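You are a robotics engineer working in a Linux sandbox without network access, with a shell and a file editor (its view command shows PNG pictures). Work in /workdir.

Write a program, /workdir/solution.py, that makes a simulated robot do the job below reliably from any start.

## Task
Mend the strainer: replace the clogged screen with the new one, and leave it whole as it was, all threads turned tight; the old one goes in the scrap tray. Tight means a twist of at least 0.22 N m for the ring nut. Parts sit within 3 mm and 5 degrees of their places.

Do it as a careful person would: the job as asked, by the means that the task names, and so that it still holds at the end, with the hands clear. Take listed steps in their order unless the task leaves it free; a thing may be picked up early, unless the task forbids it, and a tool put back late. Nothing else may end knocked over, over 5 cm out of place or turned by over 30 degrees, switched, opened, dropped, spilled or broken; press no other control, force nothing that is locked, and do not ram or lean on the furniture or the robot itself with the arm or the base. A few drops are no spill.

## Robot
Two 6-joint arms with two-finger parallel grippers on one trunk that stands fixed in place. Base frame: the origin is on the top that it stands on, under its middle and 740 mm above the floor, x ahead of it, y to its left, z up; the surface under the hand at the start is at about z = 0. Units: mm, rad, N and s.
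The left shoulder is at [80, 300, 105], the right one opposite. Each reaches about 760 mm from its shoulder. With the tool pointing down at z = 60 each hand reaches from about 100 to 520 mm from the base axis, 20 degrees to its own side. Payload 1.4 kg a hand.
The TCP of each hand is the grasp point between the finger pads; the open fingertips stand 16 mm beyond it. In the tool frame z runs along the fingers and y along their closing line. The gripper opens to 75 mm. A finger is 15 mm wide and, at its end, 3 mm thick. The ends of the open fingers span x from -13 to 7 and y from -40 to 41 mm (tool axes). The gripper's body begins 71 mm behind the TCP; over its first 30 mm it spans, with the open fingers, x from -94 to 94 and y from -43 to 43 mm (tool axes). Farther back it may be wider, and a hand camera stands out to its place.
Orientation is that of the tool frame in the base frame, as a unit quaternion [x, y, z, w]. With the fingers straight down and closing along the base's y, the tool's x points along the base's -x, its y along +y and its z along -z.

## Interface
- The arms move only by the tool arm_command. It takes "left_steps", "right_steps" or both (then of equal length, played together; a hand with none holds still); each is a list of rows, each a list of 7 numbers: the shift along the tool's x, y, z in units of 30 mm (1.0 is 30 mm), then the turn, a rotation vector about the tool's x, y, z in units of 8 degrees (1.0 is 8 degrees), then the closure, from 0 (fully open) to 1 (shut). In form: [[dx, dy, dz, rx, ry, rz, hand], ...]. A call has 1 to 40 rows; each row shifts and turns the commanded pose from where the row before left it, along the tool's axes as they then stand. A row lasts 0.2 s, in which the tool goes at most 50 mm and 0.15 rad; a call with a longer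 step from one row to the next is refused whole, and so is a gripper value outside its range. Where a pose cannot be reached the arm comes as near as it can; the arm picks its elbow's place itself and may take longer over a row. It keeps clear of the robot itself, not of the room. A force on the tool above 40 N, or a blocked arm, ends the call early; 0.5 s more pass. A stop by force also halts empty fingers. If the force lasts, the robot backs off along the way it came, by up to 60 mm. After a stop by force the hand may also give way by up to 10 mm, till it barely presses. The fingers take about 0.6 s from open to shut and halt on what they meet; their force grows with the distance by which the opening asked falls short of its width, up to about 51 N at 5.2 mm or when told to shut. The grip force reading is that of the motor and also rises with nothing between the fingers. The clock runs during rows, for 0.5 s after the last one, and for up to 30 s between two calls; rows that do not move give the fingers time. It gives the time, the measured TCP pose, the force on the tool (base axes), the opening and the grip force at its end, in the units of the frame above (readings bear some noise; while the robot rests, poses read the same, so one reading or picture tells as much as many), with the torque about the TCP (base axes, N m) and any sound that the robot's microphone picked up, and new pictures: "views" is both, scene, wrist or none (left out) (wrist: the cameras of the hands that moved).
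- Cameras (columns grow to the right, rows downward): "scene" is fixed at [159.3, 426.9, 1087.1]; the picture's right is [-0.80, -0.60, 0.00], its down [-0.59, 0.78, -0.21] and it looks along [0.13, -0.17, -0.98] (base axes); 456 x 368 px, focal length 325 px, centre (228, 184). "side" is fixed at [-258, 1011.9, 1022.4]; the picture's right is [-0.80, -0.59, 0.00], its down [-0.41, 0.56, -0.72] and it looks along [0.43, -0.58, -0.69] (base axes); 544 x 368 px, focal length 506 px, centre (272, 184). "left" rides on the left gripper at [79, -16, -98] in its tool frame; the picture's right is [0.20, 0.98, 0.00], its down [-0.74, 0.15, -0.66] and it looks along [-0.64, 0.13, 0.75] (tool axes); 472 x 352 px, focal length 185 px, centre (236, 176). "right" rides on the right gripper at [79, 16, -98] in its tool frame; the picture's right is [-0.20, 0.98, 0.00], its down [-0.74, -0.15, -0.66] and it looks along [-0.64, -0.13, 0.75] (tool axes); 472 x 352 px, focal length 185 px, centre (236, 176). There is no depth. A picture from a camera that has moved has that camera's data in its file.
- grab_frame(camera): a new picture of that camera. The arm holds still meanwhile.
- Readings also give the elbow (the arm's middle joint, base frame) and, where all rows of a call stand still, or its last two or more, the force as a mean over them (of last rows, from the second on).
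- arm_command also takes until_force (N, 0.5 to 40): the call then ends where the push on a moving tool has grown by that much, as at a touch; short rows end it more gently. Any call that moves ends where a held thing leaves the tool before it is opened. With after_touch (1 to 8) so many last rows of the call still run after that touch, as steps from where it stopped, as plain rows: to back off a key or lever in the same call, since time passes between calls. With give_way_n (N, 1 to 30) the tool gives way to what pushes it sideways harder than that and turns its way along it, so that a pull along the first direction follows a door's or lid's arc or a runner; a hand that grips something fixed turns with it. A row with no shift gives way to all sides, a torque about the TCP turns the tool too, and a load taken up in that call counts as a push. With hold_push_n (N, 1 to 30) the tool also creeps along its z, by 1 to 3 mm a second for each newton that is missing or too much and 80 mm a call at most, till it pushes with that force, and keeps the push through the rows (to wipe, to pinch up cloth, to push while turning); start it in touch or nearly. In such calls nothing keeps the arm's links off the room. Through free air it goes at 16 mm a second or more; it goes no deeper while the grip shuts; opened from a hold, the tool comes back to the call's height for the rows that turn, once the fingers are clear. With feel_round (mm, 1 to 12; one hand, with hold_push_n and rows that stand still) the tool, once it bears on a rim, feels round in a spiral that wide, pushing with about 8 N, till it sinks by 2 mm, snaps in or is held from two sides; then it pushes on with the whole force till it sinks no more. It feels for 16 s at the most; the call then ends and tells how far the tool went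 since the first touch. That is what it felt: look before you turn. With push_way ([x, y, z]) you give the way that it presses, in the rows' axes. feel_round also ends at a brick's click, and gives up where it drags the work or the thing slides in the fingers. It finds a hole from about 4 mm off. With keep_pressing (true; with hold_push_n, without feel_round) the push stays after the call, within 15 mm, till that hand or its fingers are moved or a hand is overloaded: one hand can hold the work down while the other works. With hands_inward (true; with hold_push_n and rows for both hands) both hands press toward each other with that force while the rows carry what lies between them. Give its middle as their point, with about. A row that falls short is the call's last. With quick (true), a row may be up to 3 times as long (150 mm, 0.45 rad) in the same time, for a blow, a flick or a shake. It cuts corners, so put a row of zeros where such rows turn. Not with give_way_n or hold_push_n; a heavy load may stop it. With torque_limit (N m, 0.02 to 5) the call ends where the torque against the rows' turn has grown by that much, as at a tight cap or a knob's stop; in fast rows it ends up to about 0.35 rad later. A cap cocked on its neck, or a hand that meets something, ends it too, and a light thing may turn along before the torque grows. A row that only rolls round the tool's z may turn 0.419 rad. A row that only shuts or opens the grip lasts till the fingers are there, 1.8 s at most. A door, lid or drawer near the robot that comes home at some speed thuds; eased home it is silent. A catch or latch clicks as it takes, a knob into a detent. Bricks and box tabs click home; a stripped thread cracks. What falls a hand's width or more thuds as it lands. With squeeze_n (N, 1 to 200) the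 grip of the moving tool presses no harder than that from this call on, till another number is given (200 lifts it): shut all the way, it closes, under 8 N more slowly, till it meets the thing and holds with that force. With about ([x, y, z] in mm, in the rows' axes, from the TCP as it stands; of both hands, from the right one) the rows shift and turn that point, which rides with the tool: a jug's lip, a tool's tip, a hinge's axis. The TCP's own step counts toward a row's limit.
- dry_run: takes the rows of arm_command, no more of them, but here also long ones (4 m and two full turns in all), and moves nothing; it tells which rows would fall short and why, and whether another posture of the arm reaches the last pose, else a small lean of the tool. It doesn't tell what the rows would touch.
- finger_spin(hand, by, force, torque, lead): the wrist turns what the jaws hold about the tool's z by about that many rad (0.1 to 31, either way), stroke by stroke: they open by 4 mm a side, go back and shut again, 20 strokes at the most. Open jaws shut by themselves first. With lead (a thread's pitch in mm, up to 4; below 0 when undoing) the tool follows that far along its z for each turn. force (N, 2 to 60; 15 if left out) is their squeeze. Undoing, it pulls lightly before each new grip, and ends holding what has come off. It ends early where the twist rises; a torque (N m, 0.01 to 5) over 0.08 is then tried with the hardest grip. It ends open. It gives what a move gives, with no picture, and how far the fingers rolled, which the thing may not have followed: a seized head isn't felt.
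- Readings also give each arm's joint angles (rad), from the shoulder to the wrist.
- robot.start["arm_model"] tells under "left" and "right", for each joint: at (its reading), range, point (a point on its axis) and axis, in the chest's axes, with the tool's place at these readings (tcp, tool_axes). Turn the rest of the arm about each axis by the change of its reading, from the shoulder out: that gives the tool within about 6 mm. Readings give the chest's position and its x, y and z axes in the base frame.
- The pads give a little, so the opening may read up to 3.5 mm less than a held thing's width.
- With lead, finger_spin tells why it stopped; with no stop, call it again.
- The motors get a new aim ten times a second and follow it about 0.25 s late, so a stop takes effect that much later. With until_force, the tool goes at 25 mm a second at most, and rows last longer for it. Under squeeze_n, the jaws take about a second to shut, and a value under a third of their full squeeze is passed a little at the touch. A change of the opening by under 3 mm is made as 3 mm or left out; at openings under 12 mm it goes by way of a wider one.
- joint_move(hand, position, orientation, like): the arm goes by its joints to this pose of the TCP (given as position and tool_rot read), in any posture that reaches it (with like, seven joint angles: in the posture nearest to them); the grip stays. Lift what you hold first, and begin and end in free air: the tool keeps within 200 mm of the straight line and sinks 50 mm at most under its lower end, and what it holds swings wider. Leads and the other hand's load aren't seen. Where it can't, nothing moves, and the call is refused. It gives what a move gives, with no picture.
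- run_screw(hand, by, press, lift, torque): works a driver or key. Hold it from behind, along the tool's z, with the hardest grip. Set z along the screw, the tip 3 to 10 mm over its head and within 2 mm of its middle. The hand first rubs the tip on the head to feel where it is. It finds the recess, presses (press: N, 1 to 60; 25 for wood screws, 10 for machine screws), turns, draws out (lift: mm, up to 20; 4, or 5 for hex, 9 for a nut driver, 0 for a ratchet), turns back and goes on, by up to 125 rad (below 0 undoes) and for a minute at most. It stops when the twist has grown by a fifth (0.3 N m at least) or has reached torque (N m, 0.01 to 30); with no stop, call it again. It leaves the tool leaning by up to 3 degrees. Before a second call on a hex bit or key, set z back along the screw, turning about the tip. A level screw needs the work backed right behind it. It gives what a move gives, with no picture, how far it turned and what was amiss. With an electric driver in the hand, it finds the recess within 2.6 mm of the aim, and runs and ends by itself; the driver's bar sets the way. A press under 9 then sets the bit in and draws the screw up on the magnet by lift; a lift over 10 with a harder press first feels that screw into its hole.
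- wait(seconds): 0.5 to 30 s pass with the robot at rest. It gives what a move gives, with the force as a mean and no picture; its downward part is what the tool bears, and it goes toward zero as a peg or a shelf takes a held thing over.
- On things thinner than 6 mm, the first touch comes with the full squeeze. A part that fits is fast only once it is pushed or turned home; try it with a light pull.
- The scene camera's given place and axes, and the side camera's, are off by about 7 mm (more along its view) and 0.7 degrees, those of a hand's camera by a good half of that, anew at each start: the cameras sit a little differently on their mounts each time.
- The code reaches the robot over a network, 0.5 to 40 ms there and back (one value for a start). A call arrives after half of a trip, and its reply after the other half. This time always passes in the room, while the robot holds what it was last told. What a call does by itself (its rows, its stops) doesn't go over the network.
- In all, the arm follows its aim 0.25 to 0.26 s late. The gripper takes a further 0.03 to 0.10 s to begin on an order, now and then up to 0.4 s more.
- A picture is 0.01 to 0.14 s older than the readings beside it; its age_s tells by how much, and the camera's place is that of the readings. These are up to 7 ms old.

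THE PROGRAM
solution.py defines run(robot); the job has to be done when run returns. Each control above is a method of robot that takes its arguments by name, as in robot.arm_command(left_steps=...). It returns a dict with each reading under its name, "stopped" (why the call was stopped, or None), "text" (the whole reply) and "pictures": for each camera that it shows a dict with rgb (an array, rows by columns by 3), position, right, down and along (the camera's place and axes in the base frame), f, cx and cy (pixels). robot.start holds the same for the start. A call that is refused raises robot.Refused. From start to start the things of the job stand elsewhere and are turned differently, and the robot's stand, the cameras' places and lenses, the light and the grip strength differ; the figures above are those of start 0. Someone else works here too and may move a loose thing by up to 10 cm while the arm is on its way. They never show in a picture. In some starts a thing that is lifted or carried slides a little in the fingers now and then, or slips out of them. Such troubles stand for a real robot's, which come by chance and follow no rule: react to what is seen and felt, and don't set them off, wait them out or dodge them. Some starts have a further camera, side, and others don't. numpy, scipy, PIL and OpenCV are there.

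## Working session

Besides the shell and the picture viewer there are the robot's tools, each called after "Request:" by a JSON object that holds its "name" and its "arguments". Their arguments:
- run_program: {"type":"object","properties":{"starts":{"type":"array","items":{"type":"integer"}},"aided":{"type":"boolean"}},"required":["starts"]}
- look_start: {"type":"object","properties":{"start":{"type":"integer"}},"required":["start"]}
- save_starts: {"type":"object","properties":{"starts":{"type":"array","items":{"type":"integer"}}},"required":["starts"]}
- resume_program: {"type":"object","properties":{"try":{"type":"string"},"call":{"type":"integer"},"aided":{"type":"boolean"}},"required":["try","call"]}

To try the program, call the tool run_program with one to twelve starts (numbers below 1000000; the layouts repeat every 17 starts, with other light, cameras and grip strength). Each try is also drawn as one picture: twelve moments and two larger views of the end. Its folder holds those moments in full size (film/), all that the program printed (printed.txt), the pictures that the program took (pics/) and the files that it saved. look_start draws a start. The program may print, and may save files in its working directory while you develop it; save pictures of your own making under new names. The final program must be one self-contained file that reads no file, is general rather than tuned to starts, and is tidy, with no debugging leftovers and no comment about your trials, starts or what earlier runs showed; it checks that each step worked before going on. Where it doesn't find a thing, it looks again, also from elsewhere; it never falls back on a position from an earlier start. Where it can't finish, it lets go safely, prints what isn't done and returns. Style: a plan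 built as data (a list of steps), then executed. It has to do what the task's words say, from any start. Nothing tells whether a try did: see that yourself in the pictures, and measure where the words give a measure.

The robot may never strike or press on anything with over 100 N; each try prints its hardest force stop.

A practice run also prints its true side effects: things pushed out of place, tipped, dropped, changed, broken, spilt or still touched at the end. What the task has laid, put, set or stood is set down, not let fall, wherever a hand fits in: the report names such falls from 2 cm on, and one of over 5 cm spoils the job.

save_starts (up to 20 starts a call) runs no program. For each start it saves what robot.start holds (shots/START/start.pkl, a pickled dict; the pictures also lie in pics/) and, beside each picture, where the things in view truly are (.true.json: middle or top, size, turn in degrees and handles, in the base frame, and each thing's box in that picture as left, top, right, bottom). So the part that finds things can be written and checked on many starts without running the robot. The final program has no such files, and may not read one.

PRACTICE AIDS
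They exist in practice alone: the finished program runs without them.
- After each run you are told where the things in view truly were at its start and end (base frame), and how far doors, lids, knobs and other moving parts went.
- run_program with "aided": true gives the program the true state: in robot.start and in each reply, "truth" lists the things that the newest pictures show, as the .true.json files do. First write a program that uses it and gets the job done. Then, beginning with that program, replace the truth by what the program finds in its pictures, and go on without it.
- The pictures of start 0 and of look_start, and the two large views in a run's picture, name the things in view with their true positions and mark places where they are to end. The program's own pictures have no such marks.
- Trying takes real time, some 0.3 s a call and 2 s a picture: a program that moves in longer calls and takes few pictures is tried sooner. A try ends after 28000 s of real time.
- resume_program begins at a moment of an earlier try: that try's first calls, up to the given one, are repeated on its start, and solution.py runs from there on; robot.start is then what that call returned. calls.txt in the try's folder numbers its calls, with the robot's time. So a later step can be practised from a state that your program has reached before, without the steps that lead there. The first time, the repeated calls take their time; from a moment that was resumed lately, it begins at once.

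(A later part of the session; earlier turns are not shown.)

View /workdir/view/a.png

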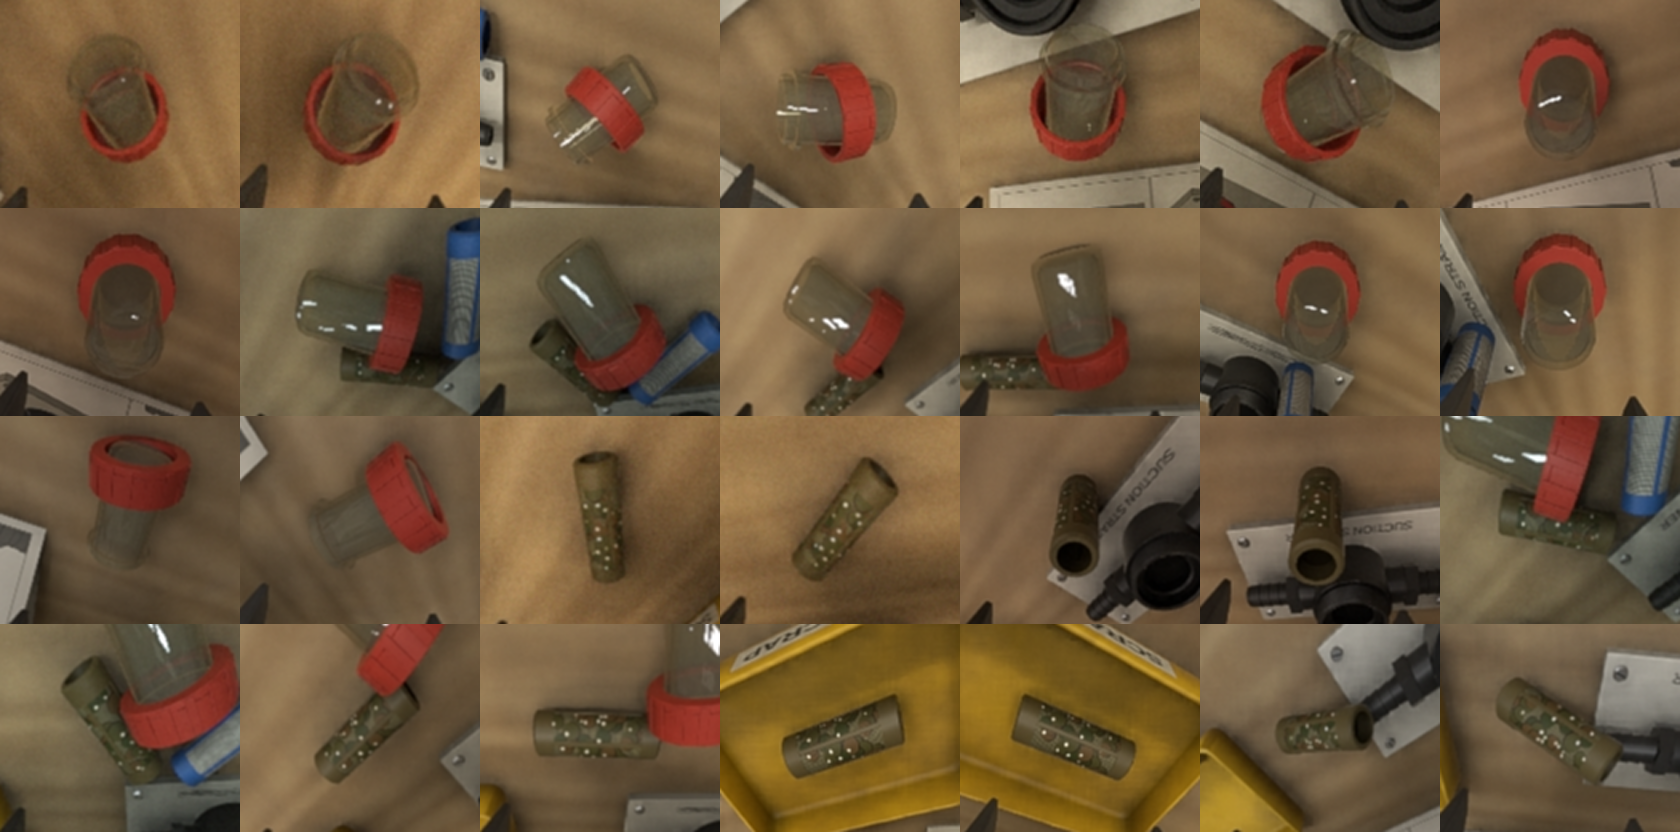

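```bash
cd /workdir/dev && ls -la && cat build.sh && cat head.py core.py parts.py
```

```text
total 91524
drwxr-xr-x  3 agent agent     4096 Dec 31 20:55 .
drwxr-xr-x 10 agent agent     4096 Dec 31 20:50 ..
drwxr-xr-x  2 agent agent     4096 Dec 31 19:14 __pycache__
-rw-r--r--  1 agent agent     1847 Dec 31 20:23 ana.py
-rw-r--r--  1 agent agent     6044 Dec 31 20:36 arm.py
-rw-r--r--  1 agent agent     2533 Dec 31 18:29 base.py
-rwxr-xr-x  1 agent agent      326 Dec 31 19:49 build.sh
-rw-r--r--  1 agent agent     3745 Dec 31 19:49 calib.py
-rw-r--r--  1 agent agent     8493 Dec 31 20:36 core.py
-rw-r--r--  1 agent agent    15855 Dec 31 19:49 core_old.py
-rw-r--r--  1 agent agent     3834 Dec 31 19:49 debug.py
-rw-r--r--  1 agent agent     1467 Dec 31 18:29 e1.py
-rw-r--r--  1 agent agent     1446 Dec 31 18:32 e2.py
-rw-r--r--  1 agent agent      575 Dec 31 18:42 e3.py
-rw-r--r--  1 agent agent      837 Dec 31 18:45 e4.py
-rw-r--r--  1 agent agent     2947 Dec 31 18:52 e5.py
-rw-r--r--  1 agent agent     6175 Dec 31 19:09 e6.py
-rw-r--r--  1 agent agent     6705 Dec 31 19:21 e7.py
-rw-r--r--  1 agent agent     6744 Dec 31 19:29 e8.py
-rw-r--r--  1 agent agent     4581 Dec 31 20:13 find.py
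-rw-r--r--  1 agent agent     1575 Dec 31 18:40 fing.py
-rw-r--r--  1 agent agent     2718 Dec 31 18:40 fing2.py
-rw-r--r--  1 agent agent 46586468 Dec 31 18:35 fit0.pkl
-rw-r--r--  1 agent agent     5322 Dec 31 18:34 fit0.py
-rw-r--r--  1 agent agent     2091 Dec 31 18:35 fit1.py
-rw-r--r--  1 agent agent 46815846 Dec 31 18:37 fit2.pkl
-rw-r--r--  1 agent agent     2391 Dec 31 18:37 fit2.py
-rw-r--r--  1 agent agent     1865 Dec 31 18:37 fit3.py
-rw-r--r--  1 agent agent     7012 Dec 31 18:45 hand.py
-rw-r--r--  1 agent agent     2102 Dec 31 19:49 head.py
-rw-r--r--  1 agent agent    29050 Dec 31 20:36 job.py
-rw-r--r--  1 agent agent     2047 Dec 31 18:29 kin.py
-rw-r--r--  1 agent agent    59008 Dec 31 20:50 lib.py
-rw-r--r--  1 agent agent     4993 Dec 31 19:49 parts.py
-rw-r--r--  1 agent agent      585 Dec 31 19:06 replay.py
-rw-r--r--  1 agent agent     1965 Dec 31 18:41 t_cal.py
-rw-r--r--  1 agent agent      303 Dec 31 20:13 t_tray.py
-rw-r--r--  1 agent agent     1984 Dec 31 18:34 vw.py
-rw-r--r--  1 agent agent      802 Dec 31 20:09 x1.py
-rw-r--r--  1 agent agent      828 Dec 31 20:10 x1fit.py
-rw-r--r--  1 agent agent      609 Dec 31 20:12 x2.py
-rw-r--r--  1 agent agent      204 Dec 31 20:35 x3.py
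-rw-r--r--  1 agent agent      790 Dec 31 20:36 x4.py
-rw-r--r--  1 agent agent     2395 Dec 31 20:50 x5.py
-rw-r--r--  1 agent agent      602 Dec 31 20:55 x6.py
#!/bin/bash
# ./build.sh [debug [RUNDIR N]]
cd /workdir/dev
cat head.py core.py parts.py calib.py find.py arm.py job.py > lib.py
cp lib.py ../solution.py
if [ "$1" ]; then cat debug.py >> ../solution.py; fi
if [ "$2" ]; then echo "REPLAY = ('$2', $3)" >> ../solution.py; fi
python -m py_compile ../solution.py && wc -l lib.py
"""Mend the strainer: undo the nut, swap the screen, refit the bowl and turn the nut tight.

The overhead camera finds the things. The hand's camera then measures the arm against the
strainer's plate, and measures each part before it is gripped and before it is fitted.
Units are mm, rad, N and N m.
"""
from collections import namedtuple

import cv2
import numpy as np
from scipy.spatial.transform import Rotation

UP = np.array([0.0, 0.0, 1.0])
LEVEL = np.array([1.0, 1.0, 0.0])

PLATE = np.array([85.0, 48.0, 10.0])    # half length, half width, height
TRAY = np.array([85.0, 60.0, 40.0])
PIPE_Z, NECK_TOP = 27.0, 64.0
NUT_R, NUT_H, PITCH = 29.0, 20.0, 2.5
NUT_TOP, NUT_LOOSE = 72.0, 80.0         # the nut's top when it is home, and on the start of its thread
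TIGHT = 0.4                             # twist to reach, beyond the wrist's friction
SWING = 1.1                             # the wrist's stroke on the nut, to either side

# grip: height above its foot at which a part is held; seat: height of its foot in the strainer;
# profiles: its coloured outline; hang: how far that lies below the foot when the part is lifted.
Part = namedtuple("Part", "name colour width length grip seat profiles hang")
TUBE = ((0, 0), (12.3, 0), (13.8, 1.5), (13.8, 12)), ((13.8, 66), (13.8, 76.5), (12.3, 78), (0, 78))
NUT = ((0, 0), (28.5, 0), (NUT_R, 0.5), (NUT_R, 19), (28, NUT_H), (20.7, NUT_H)),
BOWL = Part("bowl", "red", 40.5, 71.0, 51.0, 58.0, NUT, 6.0)
OLD_SCREEN = Part("clogged screen", "dark", 28.0, 78.0, 59.0, 44.0, TUBE, 0.0)
NEW_SCREEN = Part("new screen", "blue", 28.0, 78.0, 59.0, 44.0, TUBE, 0.0)

# Straight pieces of the open fingers' outline as the left camera sees them (tool frame).
FINGER_EDGES = np.array([
    [[-1.4, -37.5, 13.9], [-25.3, -37.5, -19.7]], [[11.2, -43.0, -13.6], [9.7, -40.5, 6.6]],
    [[3.3, -57.0, -31.9], [12.9, -44.0, -22.2]], [[-31.6, 37.5, -19.3], [-5.7, 37.5, 14.9]],
    [[7.4, 40.5, 10.6], [9.1, 42.5, -10.7]], [[9.9, 43.5, -17.7], [7.6, 54.0, -35.4]]])
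FULL_OPENING = 75.0


class Trouble(Exception):
    """A step didn't work; it may be tried again."""


# ---------------------------------------------------------------- geometry

def turn(v):
    """Rotation matrices for rotation vectors."""
    return Rotation.from_rotvec(v).as_matrix()


def turn_between(a, b):
    """Rotation vector, in outer axes, that takes orientation b to a."""
    return Rotation.from_matrix(a @ np.swapaxes(b, -1, -2)).as_rotvec()


def unit(v):
    return v / (np.linalg.norm(v, axis=-1, keepdims=True) + 1e-12)


def apply(R, v):
    return np.einsum("...ij,...j->...i", R, v)


def tool_axes(heading, lean, roll=0.0):
    """Tool pointing down, leaning outward along the heading, then rolled about the vertical."""
    return turn(UP * (heading + roll)) @ turn([0, -lean, 0]) @ np.diag([-1.0, 1.0, -1.0])


class Chain:
    """The arm's nominal kinematics."""

    def __init__(self, start, side):
        m = start["arm_model"][side]
        self.used = [i for i, a in enumerate(m["axis"]) if np.linalg.norm(a) > 0.5]
        chest, origin = np.array(start["chest axes"], float).T, np.array(start["chest position"], float)
        self.at, self.limits = np.array(m["at"])[self.used], np.array(m["range"])[self.used]
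        self.points = np.array(m["point"])[self.used] @ chest.T + origin
        self.axes = unit(np.array(m["axis"])[self.used] @ chest.T)
        self.tcp = chest @ m["tcp"] + origin
        self.tool = Rotation.from_matrix(chest @ np.array(m["tool_axes"]).T).as_matrix()
        self.base = self.points[0] * [1, 1, 0]

    def forward(self, q):
        """TCP, tool axes, joint points and joint axes for one posture or a stack of them."""
        steps = turn(((q - self.at)[..., None] * self.axes).reshape(-1, 3)).reshape(q.shape + (3, 3))
        R, t, points, axes = np.eye(3), np.zeros(q.shape[:-1] + (3,)), [], []
        for i, (point, axis) in enumerate(zip(self.points, self.axes)):
            points.append(R @ point + t)
            R = R @ steps[..., i, :, :]
            t = points[-1] - R @ point
            axes.append(R @ axis)
        return R @ self.tcp + t, R @ self.tool, np.stack(points, -2), np.stack(axes, -2)

    def inverse(self, p, R, q=None):
        """Joint angles for a pose, and their least distance from the limits (below 0: out of reach)."""
        if q is None:
            d = p - self.base
            q = self.at.copy()
            q[0] += np.arctan2(d[1], d[0]) * self.axes[0, 2]
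        for _ in range(40):
            tcp, tool, points, axes = self.forward(q)
            miss = np.r_[p - tcp, 200 * turn_between(R, tool)]
            if np.linalg.norm(miss) < 0.05:
                return q, np.minimum(q - self.limits[:, 0], self.limits[:, 1] - q).min()
            J = np.vstack([np.cross(axes, tcp - points).T, 200 * axes.T])
            step = np.linalg.solve(J.T @ J + 4 * np.eye(6), J.T @ miss)
            q = q + step * min(1, 0.4 / np.abs(step).max())
        return q, -1.0


# ---------------------------------------------------------------- pictures

class View:
    """A picture with the pose of its camera."""

    def __init__(self, picture, R=None, t=None):
        self.picture = picture
        self.rgb = picture["rgb"].astype(np.float32)
        self.f, self.centre = picture["f"], np.array([picture["cx"], picture["cy"]])
        given = np.c_[picture["right"], picture["down"], picture["along"]]
        self.R = Rotation.from_matrix(given).as_matrix() if R is None else R
        self.t = np.array(picture["position"], float) if t is None else t

    def project(self, X, nudge=None):
        """Pixels of points; nudge turns (per 200 mm) and shifts the camera first."""
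        R, t = self.nudged(nudge) if nudge is not None else (self.R, self.t)
        Y = (X - t) @ R
        return self.centre + self.f * Y[..., :2] / np.maximum(Y[..., 2:], 1.0)

    def nudged(self, nudge):
        return turn(nudge[:3] / 200) @ self.R, self.t + nudge[3:]

    def rays(self, uv):
        xy = (np.asarray(uv, float) - self.centre) / self.f
        return np.concatenate([xy, np.ones_like(xy[..., :1])], -1) @ self.R.T

    def at_height(self, uv, z):
        d = self.rays(uv)
        return self.t + d * (z - self.t[2]) / np.minimum(d[..., 2:], -1e-3)

    def normals(self, X, tangent):
        """Pixels of outline points and their outward normals; tangents run anticlockwise as seen."""
        uv = self.project(X)
        d = unit(self.project(X + tangent) - uv)
        return uv, np.c_[-d[:, 1], d[:, 0]]


def sample(image, uv):
    """Bilinear samples at an (n, m, 2) array of pixel places; NaN outside the picture."""
    uv = (uv - 0.5).astype(np.float32)
    return cv2.remap(image, uv[..., 0], uv[..., 1], cv2.INTER_LINEAR,
                     borderMode=cv2.BORDER_CONSTANT, borderValue=[np.nan] * 4)


def warmth(c):
    return (c[..., 0] - c[..., 2]) / (c.sum(-1) + 20)


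def redness(c):
    return (c[..., 0] - c[..., 1]) / (c.sum(-1) + 20)


# Each kind of outline: a mix of colours that falls across it, and a test of the colours inside and outside.
OUTLINES = {
    "plate": ((0.3, 0.3, 0.4), lambda a, b: (warmth(b) - warmth(a) > 0.025) & (a[..., 2] > 1.08 * b[..., 2]) & (a.sum(-1) > 170) & (b.sum(-1) > 110)),
    "red": ((1.0, -1.0, 0), lambda a, b: (redness(a) > 0.15) & (redness(a) - redness(b) > 0.08)),
    "blue": ((-1.0, 0, 1.0), lambda a, b: (warmth(a) < -0.04) & (warmth(b) - warmth(a) > 0.08)),
    "dark": ((-1.0, 0, 0), lambda a, b: b[..., 0] > 1.4 * a[..., 0] + 5),
}


def find_edges(view, kind, uv, normal, reach, gap=3.0):
    """Search along the normals for the outline; gives its places and which of them were found."""
    mix, test = OUTLINES[kind]
    pad = int(gap * 4)
    s = np.arange(-reach * 4 - pad, reach * 4 + pad + 1) / 4
    along = np.c_[-normal[:, 1], normal[:, 0]]
    colours = sum(sample(view.rgb, (uv + k * along)[:, None] + s[:, None] * normal[:, None]) for k in (-1, 0, 1)) / 3
    level = colours @ np.array(mix, np.float32)
    fall = np.nan_to_num(level[:, pad - 4:-pad - 4] - level[:, pad + 4:4 - pad])
    s = s[pad:-pad]
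    score = fall * test(colours[:, :-2 * pad], colours[:, 2 * pad:]) * (1 - 0.3 * (s / reach) ** 2)
    best = score.argmax(1)
    rows = np.arange(len(uv))
    peak = fall[rows, best]
    weight = np.maximum(0, fall - 0.6 * peak[:, None]) * (np.abs(s - s[best, None]) < 1.7)
    found = (score[rows, best] > 4) & (best > 1) & (best < len(s) - 2) & (peak > 0.9 * (fall * (weight > 0)).max(1))
    offset = (weight * s).sum(1) / (weight.sum(1) + 1e-9)
    return uv + offset[:, None] * normal, found


def fit_outline(view, outline, pixels, x, prior, reaches):
    """Fit parameters x so that an outline meets the edges in the picture.

    outline(x) gives (kind, key, pixels, normals, weight) groups, pixels(x, key) a group's pixels for
    other parameters, prior(x) further residuals. Gives x, its information matrix, and the count
    and share of the points that agree, by kind.
    """
    for reach in reaches:
        groups = []
        for kind, key, uv, normal, weight in outline(x):
            if len(uv):
                seen = np.isfinite(sample(view.rgb, uv[:, None] + np.array([-4, 4])[:, None] * normal[:, None])).all((1, 2))
                edge, found = find_edges(view, kind, uv, normal, reach)
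                groups.append((kind, key, edge, normal, weight * found, seen))

        def misses(y):
            return [((pixels(y, key) - edge) * normal).sum(1) for _, key, edge, normal, _, _ in groups]

        weights = np.concatenate([g[4] for g in groups] + [[]])
        for _ in range(4):
            miss = np.concatenate(misses(x) + [[]])
            w = weights / np.sqrt(1 + (miss / (0.25 * reach)) ** 2) / max(1.0, reach / 3)
            total = lambda y: np.r_[w * np.concatenate(misses(y) + [[]]), prior(y)]
            r = total(x)
            J = np.array([(total(x + 0.01 * e) - r) / 0.01 for e in np.eye(len(x))]).T
            x = x - np.linalg.solve(J.T @ J, J.T @ r)
    agree = {}
    for (kind, _, _, _, weight, seen), miss in zip(groups, misses(x)):
        agree[kind] = agree.get(kind, 0) + np.array([((weight > 0) & (np.abs(miss) < 1.0)).sum(), seen.sum()])
    return x, J[:len(w)].T @ J[:len(w)], {k: (n, n / max(m, 1)) for k, (n, m) in agree.items()}


def hidden(X, eye, centre, axis, radius, low, high):
    """Which points lie behind a cylinder."""
    d = unit(eye - X)
    P = X + np.arange(3, 200, 3.0)[:, None, None] * d - centre
    h = P @ axis
    return ((h > low) & (h < high) & ((P ** 2).sum(-1) - h ** 2 < radius ** 2)).any(0)


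def frame_of(axis):
    """Axes whose z is the given one."""
    x = unit(np.cross(np.eye(3)[np.abs(axis).argmin()], axis))
    return np.c_[x, np.cross(axis, x), axis]


def rim_points(eye, profiles, count=48):
    """Visible outline of a round part in its own axes: points and tangents.

    A profile is a coloured band, listed as (radius, height) from its lower end up. Where
    it doesn't end on the axis, it borders on another colour; a hole at the top holds the bowl.
    """
    a = (np.arange(count) + 0.5) * 2 * np.pi / count
    out = np.c_[np.cos(a), np.sin(a), 0 * a]
    points, tangents, outward = [], [], []
    for profile in profiles:
        corners = np.array(profile, float)
        faces = unit(np.diff(corners, axis=0))
        lit = [(out @ eye - r) * dz - (eye[2] - z) * dr > 0 for (r, z), (dr, dz) in zip(corners, faces)]
        for k, (r, z) in enumerate(corners):
            if k == 0 or k == len(faces):
                seen, (dr, dz) = lit[k and -1] & (r > 0), faces[-1] if k else -faces[0]
            else:
                seen, (dr, dz) = lit[k - 1] != lit[k], faces[k - 1] - faces[k]
            points.append(out[seen] * r + UP * z)
            tangents.append(np.cross(UP, out[seen]))
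            outward.append(out[seen] * dr + UP * dz)
            if k and r == corners[k - 1, 0] and np.hypot(*eye[:2]) > r:
                for way in (-1, 1):
                    side = turn(UP * way * np.arccos(r / np.hypot(*eye[:2]))) @ unit(eye * [1, 1, 0])
                    points.append(side * r + np.outer(np.linspace(corners[k - 1, 1], z, 5)[1:-1], UP))
                    tangents.append(np.tile(UP, (3, 1)))
                    outward.append(np.tile(side, (3, 1)))
    X, T, out = np.vstack(points), np.vstack(tangents), np.vstack(outward)
    T = T * np.sign((np.cross(out, T) * (eye - X)).sum(1, keepdims=True))
    radius, top = profiles[-1][-1]
    free = ~hidden(X, eye, np.zeros(3), UP, radius, top, top + 57)
    return X[free], T[free]


def fit_part(view, kind, profiles, foot, axis, prior, reaches=(8, 4, 2)):
    """Fit a round part's foot and axis to its outline; prior(foot, axis) gives further residuals."""
    frame = frame_of(axis)
    pose = lambda x: (foot + x[:3], frame @ turn([x[3] / 50, x[4] / 50, 0]))

    def outline(x):
        p, R = pose(x)
        X, T = rim_points((view.t - p) @ R, profiles)
        return [(kind, X, *view.normals(p + X @ R.T, T @ R.T), 1.0)]

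    def pixels(x, X):
        p, R = pose(x)
        return view.project(p + X @ R.T)

    x, info, agree = fit_outline(view, outline, pixels, np.zeros(5), lambda x: prior(pose(x)[0], pose(x)[1][:, 2]), reaches)
    return pose(x)[0], pose(x)[1][:, 2], agree.get(kind, (0, 0.0))


def plate_outline(centre, yaw):
    along, across = turn(UP * yaw)[:, :2].T
    points, tangents = [], []
    for out, a, b in [(along, *PLATE[:2]), (-along, *PLATE[:2]), (across, *PLATE[1::-1]), (-across, *PLATE[1::-1])]:
        s = np.linspace(4 - b, b - 4, int(b / 2.2))
        points.append(centre + out * a + np.outer(s, np.cross(UP, out)) + UP * PLATE[2])
        tangents.append(np.tile(np.cross(UP, out), (len(s), 1)))
    return np.vstack(points), np.vstack(tangents)


def fit_camera(view, centre, yaw, height, nut_top, covariance, reaches, start=None):
    """How the camera must be nudged to see the strainer where the picture has it."""
    whiten = np.linalg.inv(np.linalg.cholesky(covariance))
    X, T = plate_outline(centre, yaw)
    pipe = turn(UP * yaw)[:, 0]

    def outline(x):
        seen = View(view.picture, *view.nudged(x))
        free = ~(hidden(X, seen.t, centre, UP, 31, 0, min(height, 80)) | hidden(X, seen.t, centre, UP, 23, 0, height)
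                 | hidden(X, seen.t, centre + UP * PIPE_Z, pipe, 12, -84, 84) | hidden(X, seen.t, centre + UP * PIPE_Z, pipe, 19, -52, 52))
        groups = [("plate", X[free], *seen.normals(X[free], T[free]), 1.0)]
        if nut_top:
            foot = centre + UP * (nut_top - NUT_H)
            P, tangent = rim_points(seen.t - foot, BOWL.profiles)
            groups.append(("red", P + foot, *seen.normals(P + foot, tangent), 0.7))
        return groups

    x = np.zeros(6) if start is None else start
    return fit_outline(view, outline, lambda y, P: view.project(P, y), x, lambda y: whiten @ y, reaches)


def fit_mount(view, side, gap):
    """The camera's place in the tool frame, from the outline of the open fingers."""
    edges = FINGER_EDGES if side == "left" else FINGER_EDGES[:, ::-1] * [1, -1, 1]
    edges = edges + np.sign(edges) * [0, (gap - 75) / 2, 0]
    share = np.linspace(0, 1, 8)[:, None]
    X = (edges[:, :1] * (1 - share) + edges[:, 1:] * share).reshape(-1, 3)
    T = np.repeat(unit(edges[:, 0] - edges[:, 1]), 8, 0)
    pixels = lambda y, _: view.project(X - y)
    outline = lambda y: [("dark", None, *view.normals(X - y, T), 1.0)]
    x, _, agree = fit_outline(view, outline, pixels, np.zeros(3), lambda y: y / 8, (13, 7, 3, 2))
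    return view.t + x, agree["dark"][1]
```

```bash
cd /workdir/dev && cat calib.py find.py arm.py
```

```text
# ---------------------------------------------------------------- calibration

class Calibration:
    """Where the tool truly is for given readings, learnt from views of the strainer."""

    # joint zeros, joint gains, sag under gravity (degrees); base turn and shift; camera turn and shift
    SPREAD = np.r_[[3.0] * 6, 1.5, 0.5, 0.5, 1.0, 0.5, 0.3, 0.5, 0.5, 0.5, 0.8, 0.8, 1.5, 15, 15, 6, [0.5] * 3, [0.5] * 3]
    SCATTER = np.diag(np.r_[[0.6] * 3, [0.4] * 3] ** 2)

    def __init__(self, chain, mount_R, mount_t):
        self.chain, self.mount_R, self.mount_t = chain, mount_R, mount_t
        self.x = np.zeros(len(self.SPREAD))
        self.covariance = np.eye(len(self.x))
        self.views = []
        self.local = None

    def modelled(self, x, q, p, R):
        x = x * self.SPREAD
        tcp, tool, points, _ = self.chain.forward(q)
        reach = np.linalg.norm((points - self.chain.base)[..., :2], axis=-1)
        sag = (np.linalg.norm((tcp - self.chain.base)[..., :2], axis=-1)[..., None] - reach) / 100
        slip = x[:6] + x[6:12] * (q - self.chain.at) + sag * np.r_[0, x[12:15], 0, 0]
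        true_tcp, true_tool, _, _ = self.chain.forward(q + np.radians(slip))
        base = turn(np.radians(x[15:18]))
        p = (p + true_tcp - tcp - self.chain.base) @ base.T + self.chain.base + x[18:21]
        return p, base @ true_tool @ np.swapaxes(tool, -1, -2) @ R

    def mount(self, x=None):
        x = (self.x if x is None else x) * self.SPREAD
        return turn(np.radians(x[21:24])) @ self.mount_R, self.mount_t + x[24:27]

    def camera(self, x, q, p, R):
        p, R = self.modelled(x, q, p, R)
        mount_R, mount_t = self.mount(x)
        return R @ mount_R, p + R @ mount_t

    def true_pose(self, q, p, R):
        p, R = self.modelled(self.x, q, p, R)
        if self.local is not None:
            near, shift, twist = self.local
            share = np.exp(-np.sum((q - near) ** 2) / 0.6 ** 2)
            p, R = p + share * shift, turn(share * twist) @ R
        return p, R

    def doubt(self, q, p, R):
        """Covariance of the nudge that the camera may need in this posture."""
        R0, t0 = self.camera(self.x, q, p, R)
        moved = [self.camera(self.x + 0.01 * e, q, p, R) for e in np.eye(len(self.x))]
        J = np.array([np.r_[200 * turn_between(Ri, R0), ti - t0] / 0.01 for Ri, ti in moved]).T
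        return J @ self.covariance @ J.T + 4 * self.SCATTER

    def learn(self, q, p, R, camera_R, camera_t, information):
        # the tool's own scatter is about its TCP, not about the camera
        lever = np.eye(6)
        lever[3:, :3] = np.cross(R @ self.mount_t, np.eye(3)) / 200
        scatter = lever @ self.SCATTER @ lever.T
        noise = np.linalg.inv(information + 1e-4 * np.eye(6)) + scatter
        self.views.append((q, p, R, camera_R, camera_t, np.linalg.inv(np.linalg.cholesky(noise))))
        qs, ps, Rs, seen_R, seen_t, whiten = (np.array(v) for v in zip(*self.views))

        def misses(x):
            Rc, tc = self.camera(x, qs, ps, Rs)
            return np.c_[200 * turn_between(seen_R, Rc), seen_t - tc]

        for _ in range(3):
            w = 1 / np.sqrt(1 + (apply(whiten, misses(self.x)) ** 2).sum(1) / 25)
            w = np.maximum(w, 0.5) if len(self.views) < 4 else w
            total = lambda x: np.r_[(w[:, None] * apply(whiten, misses(x))).ravel(), x]
            r = total(self.x)
            J = np.array([(total(self.x + 0.001 * e) - r) / 0.001 for e in np.eye(len(self.x))]).T
            self.covariance = np.linalg.inv(J.T @ J)
            self.x = self.x - self.covariance @ J.T @ r
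        left = np.linalg.solve(lever, scatter @ np.linalg.solve(noise, misses(self.x)[-1]))
        self.local = q, left[3:], left[:3] / 200


# ---------------------------------------------------------------- finding things by their colours

def blobs(mask, least, most=1e9):
    """Centres of the connected patches within these sizes, largest first."""
    _, _, stats, centres = cv2.connectedComponentsWithStats(mask.astype(np.uint8))
    sizes = stats[:, cv2.CC_STAT_AREA]
    return [centres[k] + 0.5 for k in np.argsort(-sizes) if k and least <= sizes[k] <= most]


def opened(mask, size):
    return cv2.morphologyEx(mask.astype(np.uint8), cv2.MORPH_OPEN, np.ones((size, size), np.uint8)) > 0


class Colours:
    """What each pixel of a view shows, judged against the wood of the table top."""

    def __init__(self, view):
        c = cv2.GaussianBlur(view.rgb, (0, 0), 0.8)
        warm, red, bright = warmth(c), redness(c), c.sum(-1)
        wood = (warm > 0.1) & (red < 0.17) & (bright > 100)
        wood = wood if wood.any() else ~wood
        wood &= warm > 0.75 * np.percentile(warm[wood], 70)
        warm0, red0, bright0 = (np.median(v[wood]) for v in (warm, red, bright))
        self.red = (red > red0 + 0.1) & (c[..., 1] - c[..., 2] < 0.12 * bright)
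        self.blue = (warm < warm0 - 0.3) & (bright > 0.15 * bright0)
        self.yellow = (warm > warm0 + 0.075) & (c[..., 1] - c[..., 2] > 0.17 * bright) & (bright > 0.45 * bright0)
        self.table = (np.abs(warm - warm0) < 0.07) & (np.abs(red - red0) < 0.04) & (bright > 0.4 * bright0)
        self.pale = (warm < warm0 - 0.08) & (bright > 0.65 * bright0) & ~self.blue & ~self.red
        self.dark = (bright < 0.55 * bright0) & ~self.table & ~self.red & ~self.blue & ~self.yellow


def flatten(view, mask, centre, yaw, half, step):
    """A mask as it falls on the level plane through centre: the grid's points and their values."""
    s = np.arange(-(half // step), half // step + 1) * step
    X = centre + np.stack([*np.meshgrid(s, s, indexing="ij"), np.zeros((len(s), len(s)))], -1) @ turn(UP * yaw).T
    return X, np.nan_to_num(sample(mask.astype(np.float32), view.project(X)))


def box_mean(values, half, step):
    size = 2 * np.round(np.array(half) / step).astype(int) + 1
    return cv2.blur(values, (int(size[1]), int(size[0])), borderType=cv2.BORDER_CONSTANT)


def find_strainer(view):
    """A red nut between two dark pipes, on a pale plate on the bare top: (score, centre, yaw)."""
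    colours, best = Colours(view), (0.0, None, None)
    area = (view.f / view.t[2]) ** 2
    inner, outer = PLATE[:2], PLATE[:2] + 15
    share = inner.prod() / outer.prod()
    for uv in blobs(colours.red, 250 * area, 6000 * area):
        guess = view.at_height(uv, NUT_TOP - 6) * [1, 1, 0] + UP * PLATE[2]
        for yaw in np.radians(np.arange(-180, 0, 2)):
            X, plate = flatten(view, colours.pale - 2.0 * colours.table, guess, yaw, 126, 3)
            _, table = flatten(view, colours.table, guess, yaw, 126, 3)
            _, dark = flatten(view, colours.dark, guess + UP * (PIPE_Z - PLATE[2]), yaw, 126, 3)
            around = (box_mean(table, outer, 3) - share * box_mean(table, inner, 3)) / (1 - share)
            pipes = (81 * box_mean(dark, (81, 9), 3) - 36 * box_mean(dark, (36, 9), 3)) / 45
            score = (box_mean(plate, inner, 3) + around + pipes) * (np.linalg.norm(X - guess, axis=-1) < 24)
            k = np.unravel_index(score.argmax(), score.shape)
            if score[k] > best[0]:
                best = (float(score[k]), X[k] * [1, 1, 0], yaw)
    return best


def find_tray(view, near=None):
    """The yellow tray, which may be partly hidden: (score, centre, yaw)."""
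    colours, best = Colours(view), (0.0, None, None)
    yellow = opened(colours.yellow, 3)
    patches = blobs(yellow, 60)
    if not patches:
        return best
    guess = view.at_height(patches[0], TRAY[2] / 2) if near is None else near
    rows, columns = np.nonzero(yellow)
    close = np.linalg.norm((view.at_height(np.c_[columns, rows], TRAY[2] / 2) - guess)[:, :2], axis=1) < 220
    if not close.any():
        return best
    hull = cv2.fillConvexPoly(np.zeros(yellow.shape, np.uint8), cv2.convexHull(np.c_[columns, rows][close].astype(np.int32)), 1) > 0
    evidence = np.where(hull, 1.0, -1.0 * colours.table)
    for yaw in np.radians(np.arange(-180, 0, 5)):
        levels = [flatten(view, evidence, guess * [1, 1, 0] + UP * z, yaw, 220, 4) for z in (4, TRAY[2])]
        score = box_mean((levels[0][1] + levels[1][1]) / 2, TRAY[:2], 4)
        k = np.unravel_index(score.argmax(), score.shape)
        if score[k] > best[0]:
            best = (float(score[k]), levels[0][0][k] * [1, 1, 0], yaw)
    return best


# ---------------------------------------------------------------- the arm

def hand_points(opening):
    """Points on the outside of the fingers and of the gripper's body (tool frame)."""
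    g = opening / 2
    lines = [[(-8, g + 3, 16), (-32, g + 3, -20), (-40, g + 3, -60)], [(4, g + 3, 16), (12, g + 8, -20), (10, g + 30, -45)],
             [(-4, g, 16), (-4, g, -20), (-4, g + 30, -60)], [(-94, 0, -71), (-94, 43, -71), (0, 43, -71), (94, 30, -71), (94, 0, -71)]]
    X = np.vstack([np.linspace(a, b, 6) for line in lines for a, b in zip(line, line[1:])])
    return np.vstack([X, X * [1, -1, 1]])


class Hand:
    """One arm, moved in true coordinates."""

    def __init__(self, robot, side):
        self.robot, self.side = robot, side
        self.chain = Chain(robot.start, side)
        self.reply = robot.start
        _, self.aim_p, self.aim_R = self.reading()
        self.closure = 0.0
        self.trim = np.zeros((2, 3))    # shift and turn by which the command has to lead the soft joints
        view = View(robot.start["pictures"][side])
        self.calibration = Calibration(self.chain, self.aim_R.T @ view.R, self.aim_R.T @ (view.t - self.aim_p))

    def read(self, name):
        return self.reply[f"{self.side}_{name}"]

    def reading(self):
        return (np.array(self.read("joint angles"))[self.chain.used], np.array(self.read("position"), float),
                Rotation.from_quat(self.read("tool_rot")).as_matrix())

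    def pose(self):
        return self.calibration.true_pose(*self.reading())

    def heading(self, P):
        return np.arctan2(*(P - self.chain.base)[1::-1])

    def radius(self, P):
        return np.linalg.norm((P - self.chain.base)[..., :2], axis=-1)

    def axes_at(self, P, lean, roll=0.0):
        return tool_axes(self.heading(P), lean, roll)

    def aim_for(self, P, R):
        """The reading at which the tool truly has this pose, its joint angles and their distance from the limits."""
        p, r, q = P, R, None
        for _ in range(3):
            q, margin = self.chain.inverse(p, r, q)
            true_p, true_R = self.calibration.true_pose(q, p, r)
            p, r = p + P - true_p, R @ true_R.T @ r
        return p, r, q, margin

    def camera_from_shoulder(self, p, R):
        shoulder = self.chain.base + turn(UP * self.heading(p)) @ [20, 0, 105]
        return p + R @ self.calibration.mount_t - shoulder

    def reaches(self, P, R):
        """Whether the joints allow a pose, with the hand clear of the arm's own base and of the trunk."""
        p, r, q, margin = self.aim_for(P, R)
        sliders = p + np.array([[0, 67, -50], [0, -67, -50]]) @ r.T
        wrist = self.chain.forward(q)[2][3:, :2]
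        return (margin > 0.06 and np.linalg.norm(self.camera_from_shoulder(p, r)) > 80
                and self.radius(sliders).min() > 72 and np.linalg.norm(wrist, axis=1).min() > 95)

    def play(self, aims, rest=0, **options):
        """Command these poses, a row for each; gives why the arm was stopped, or None."""
        rows = []
        for p, R in aims:
            twist = Rotation.from_matrix(self.aim_R.T @ R).as_rotvec()
            count = int(np.ceil(max(np.linalg.norm(p - self.aim_p) / 48, np.linalg.norm(twist) / 0.145, 1)))
            for k in range(count):
                shift = (self.aim_R @ turn(twist * k / count)).T @ (p - self.aim_p) / count
                rows.append([*(shift / 30).tolist(), *(twist / count / np.radians(8)).tolist(), self.closure])
            self.aim_p, self.aim_R = p, R
        rows += [[0.0] * 6 + [self.closure]] * rest
        for first in range(0, len(rows), 40):
            self.reply = self.robot.arm_command(**{self.side + "_steps": rows[first:first + 40]}, **options)
            stopped = self.reply["stopped"] or ("fell short" if "out of reach" in self.reply["text"] else None)
            if stopped:
                _, self.aim_p, self.aim_R = self.reading()
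                return stopped
        return None

    def follow(self, poses, rest=1, **options):
        aims = [self.aim_for(P, R)[:2] for P, R in poses]
        return self.play([(p + self.trim[0], turn(self.trim[1]) @ r) for p, r in aims], rest, **options)

    def line(self, P, R, step=25.0):
        """Poses along the straight way to a pose."""
        P0, R0 = self.pose()
        twist = turn_between(R, R0)
        count = int(np.ceil(max(np.linalg.norm(P - P0) / step, np.linalg.norm(twist) / 0.12, 1)))
        return [(P0 + (P - P0) * k, turn(twist * k) @ R0) for k in np.arange(1, count + 1) / count]

    def nudge(self, shift, twist=(0, 0, 0), rest=1, **options):
        """Move the command by a step, whatever the tool's place."""
        count = int(np.linalg.norm(shift) // 8) + 1
        return self.play([(self.aim_p + k * shift, turn(k * np.array(twist)) @ self.aim_R)
                          for k in np.arange(1, count + 1) / count], rest, **options)

    def settle(self, P, R, within=1.0):
        """Take up the lag of the soft joints."""
        for _ in range(5):
            p, r = self.pose()
            miss, twist = P - p, turn_between(R, r)
            if np.linalg.norm(miss * [1, 1, 0.5]) < within and np.linalg.norm(twist) < 0.015:
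                break
            self.nudge(0.8 * miss * min(1, 8 / np.linalg.norm(miss)), 0.7 * twist, rest=0)
        p, r, _, _ = self.aim_for(P, R)
        self.trim = np.array([np.clip((self.aim_p - p) * LEVEL, -9, 9), np.clip(turn_between(self.aim_R, r) * LEVEL, -0.04, 0.04)])

    def open(self, opening=FULL_OPENING):
        self.closure = float(1 - opening / FULL_OPENING)
        self.play([], rest=1)

    def shut(self, squeeze):
        self.closure = 1.0
        self.play([], rest=1, squeeze_n=squeeze)
        return self.read("finger_gap")

    def placed(self, picture):
        P, R = self.pose()
        mount_R, mount_t = self.calibration.mount()
        return View(picture, R @ mount_R, P + R @ mount_t)

    def look(self):
        return self.placed(self.robot.grab_frame(camera=self.side)["pictures"][self.side])
```

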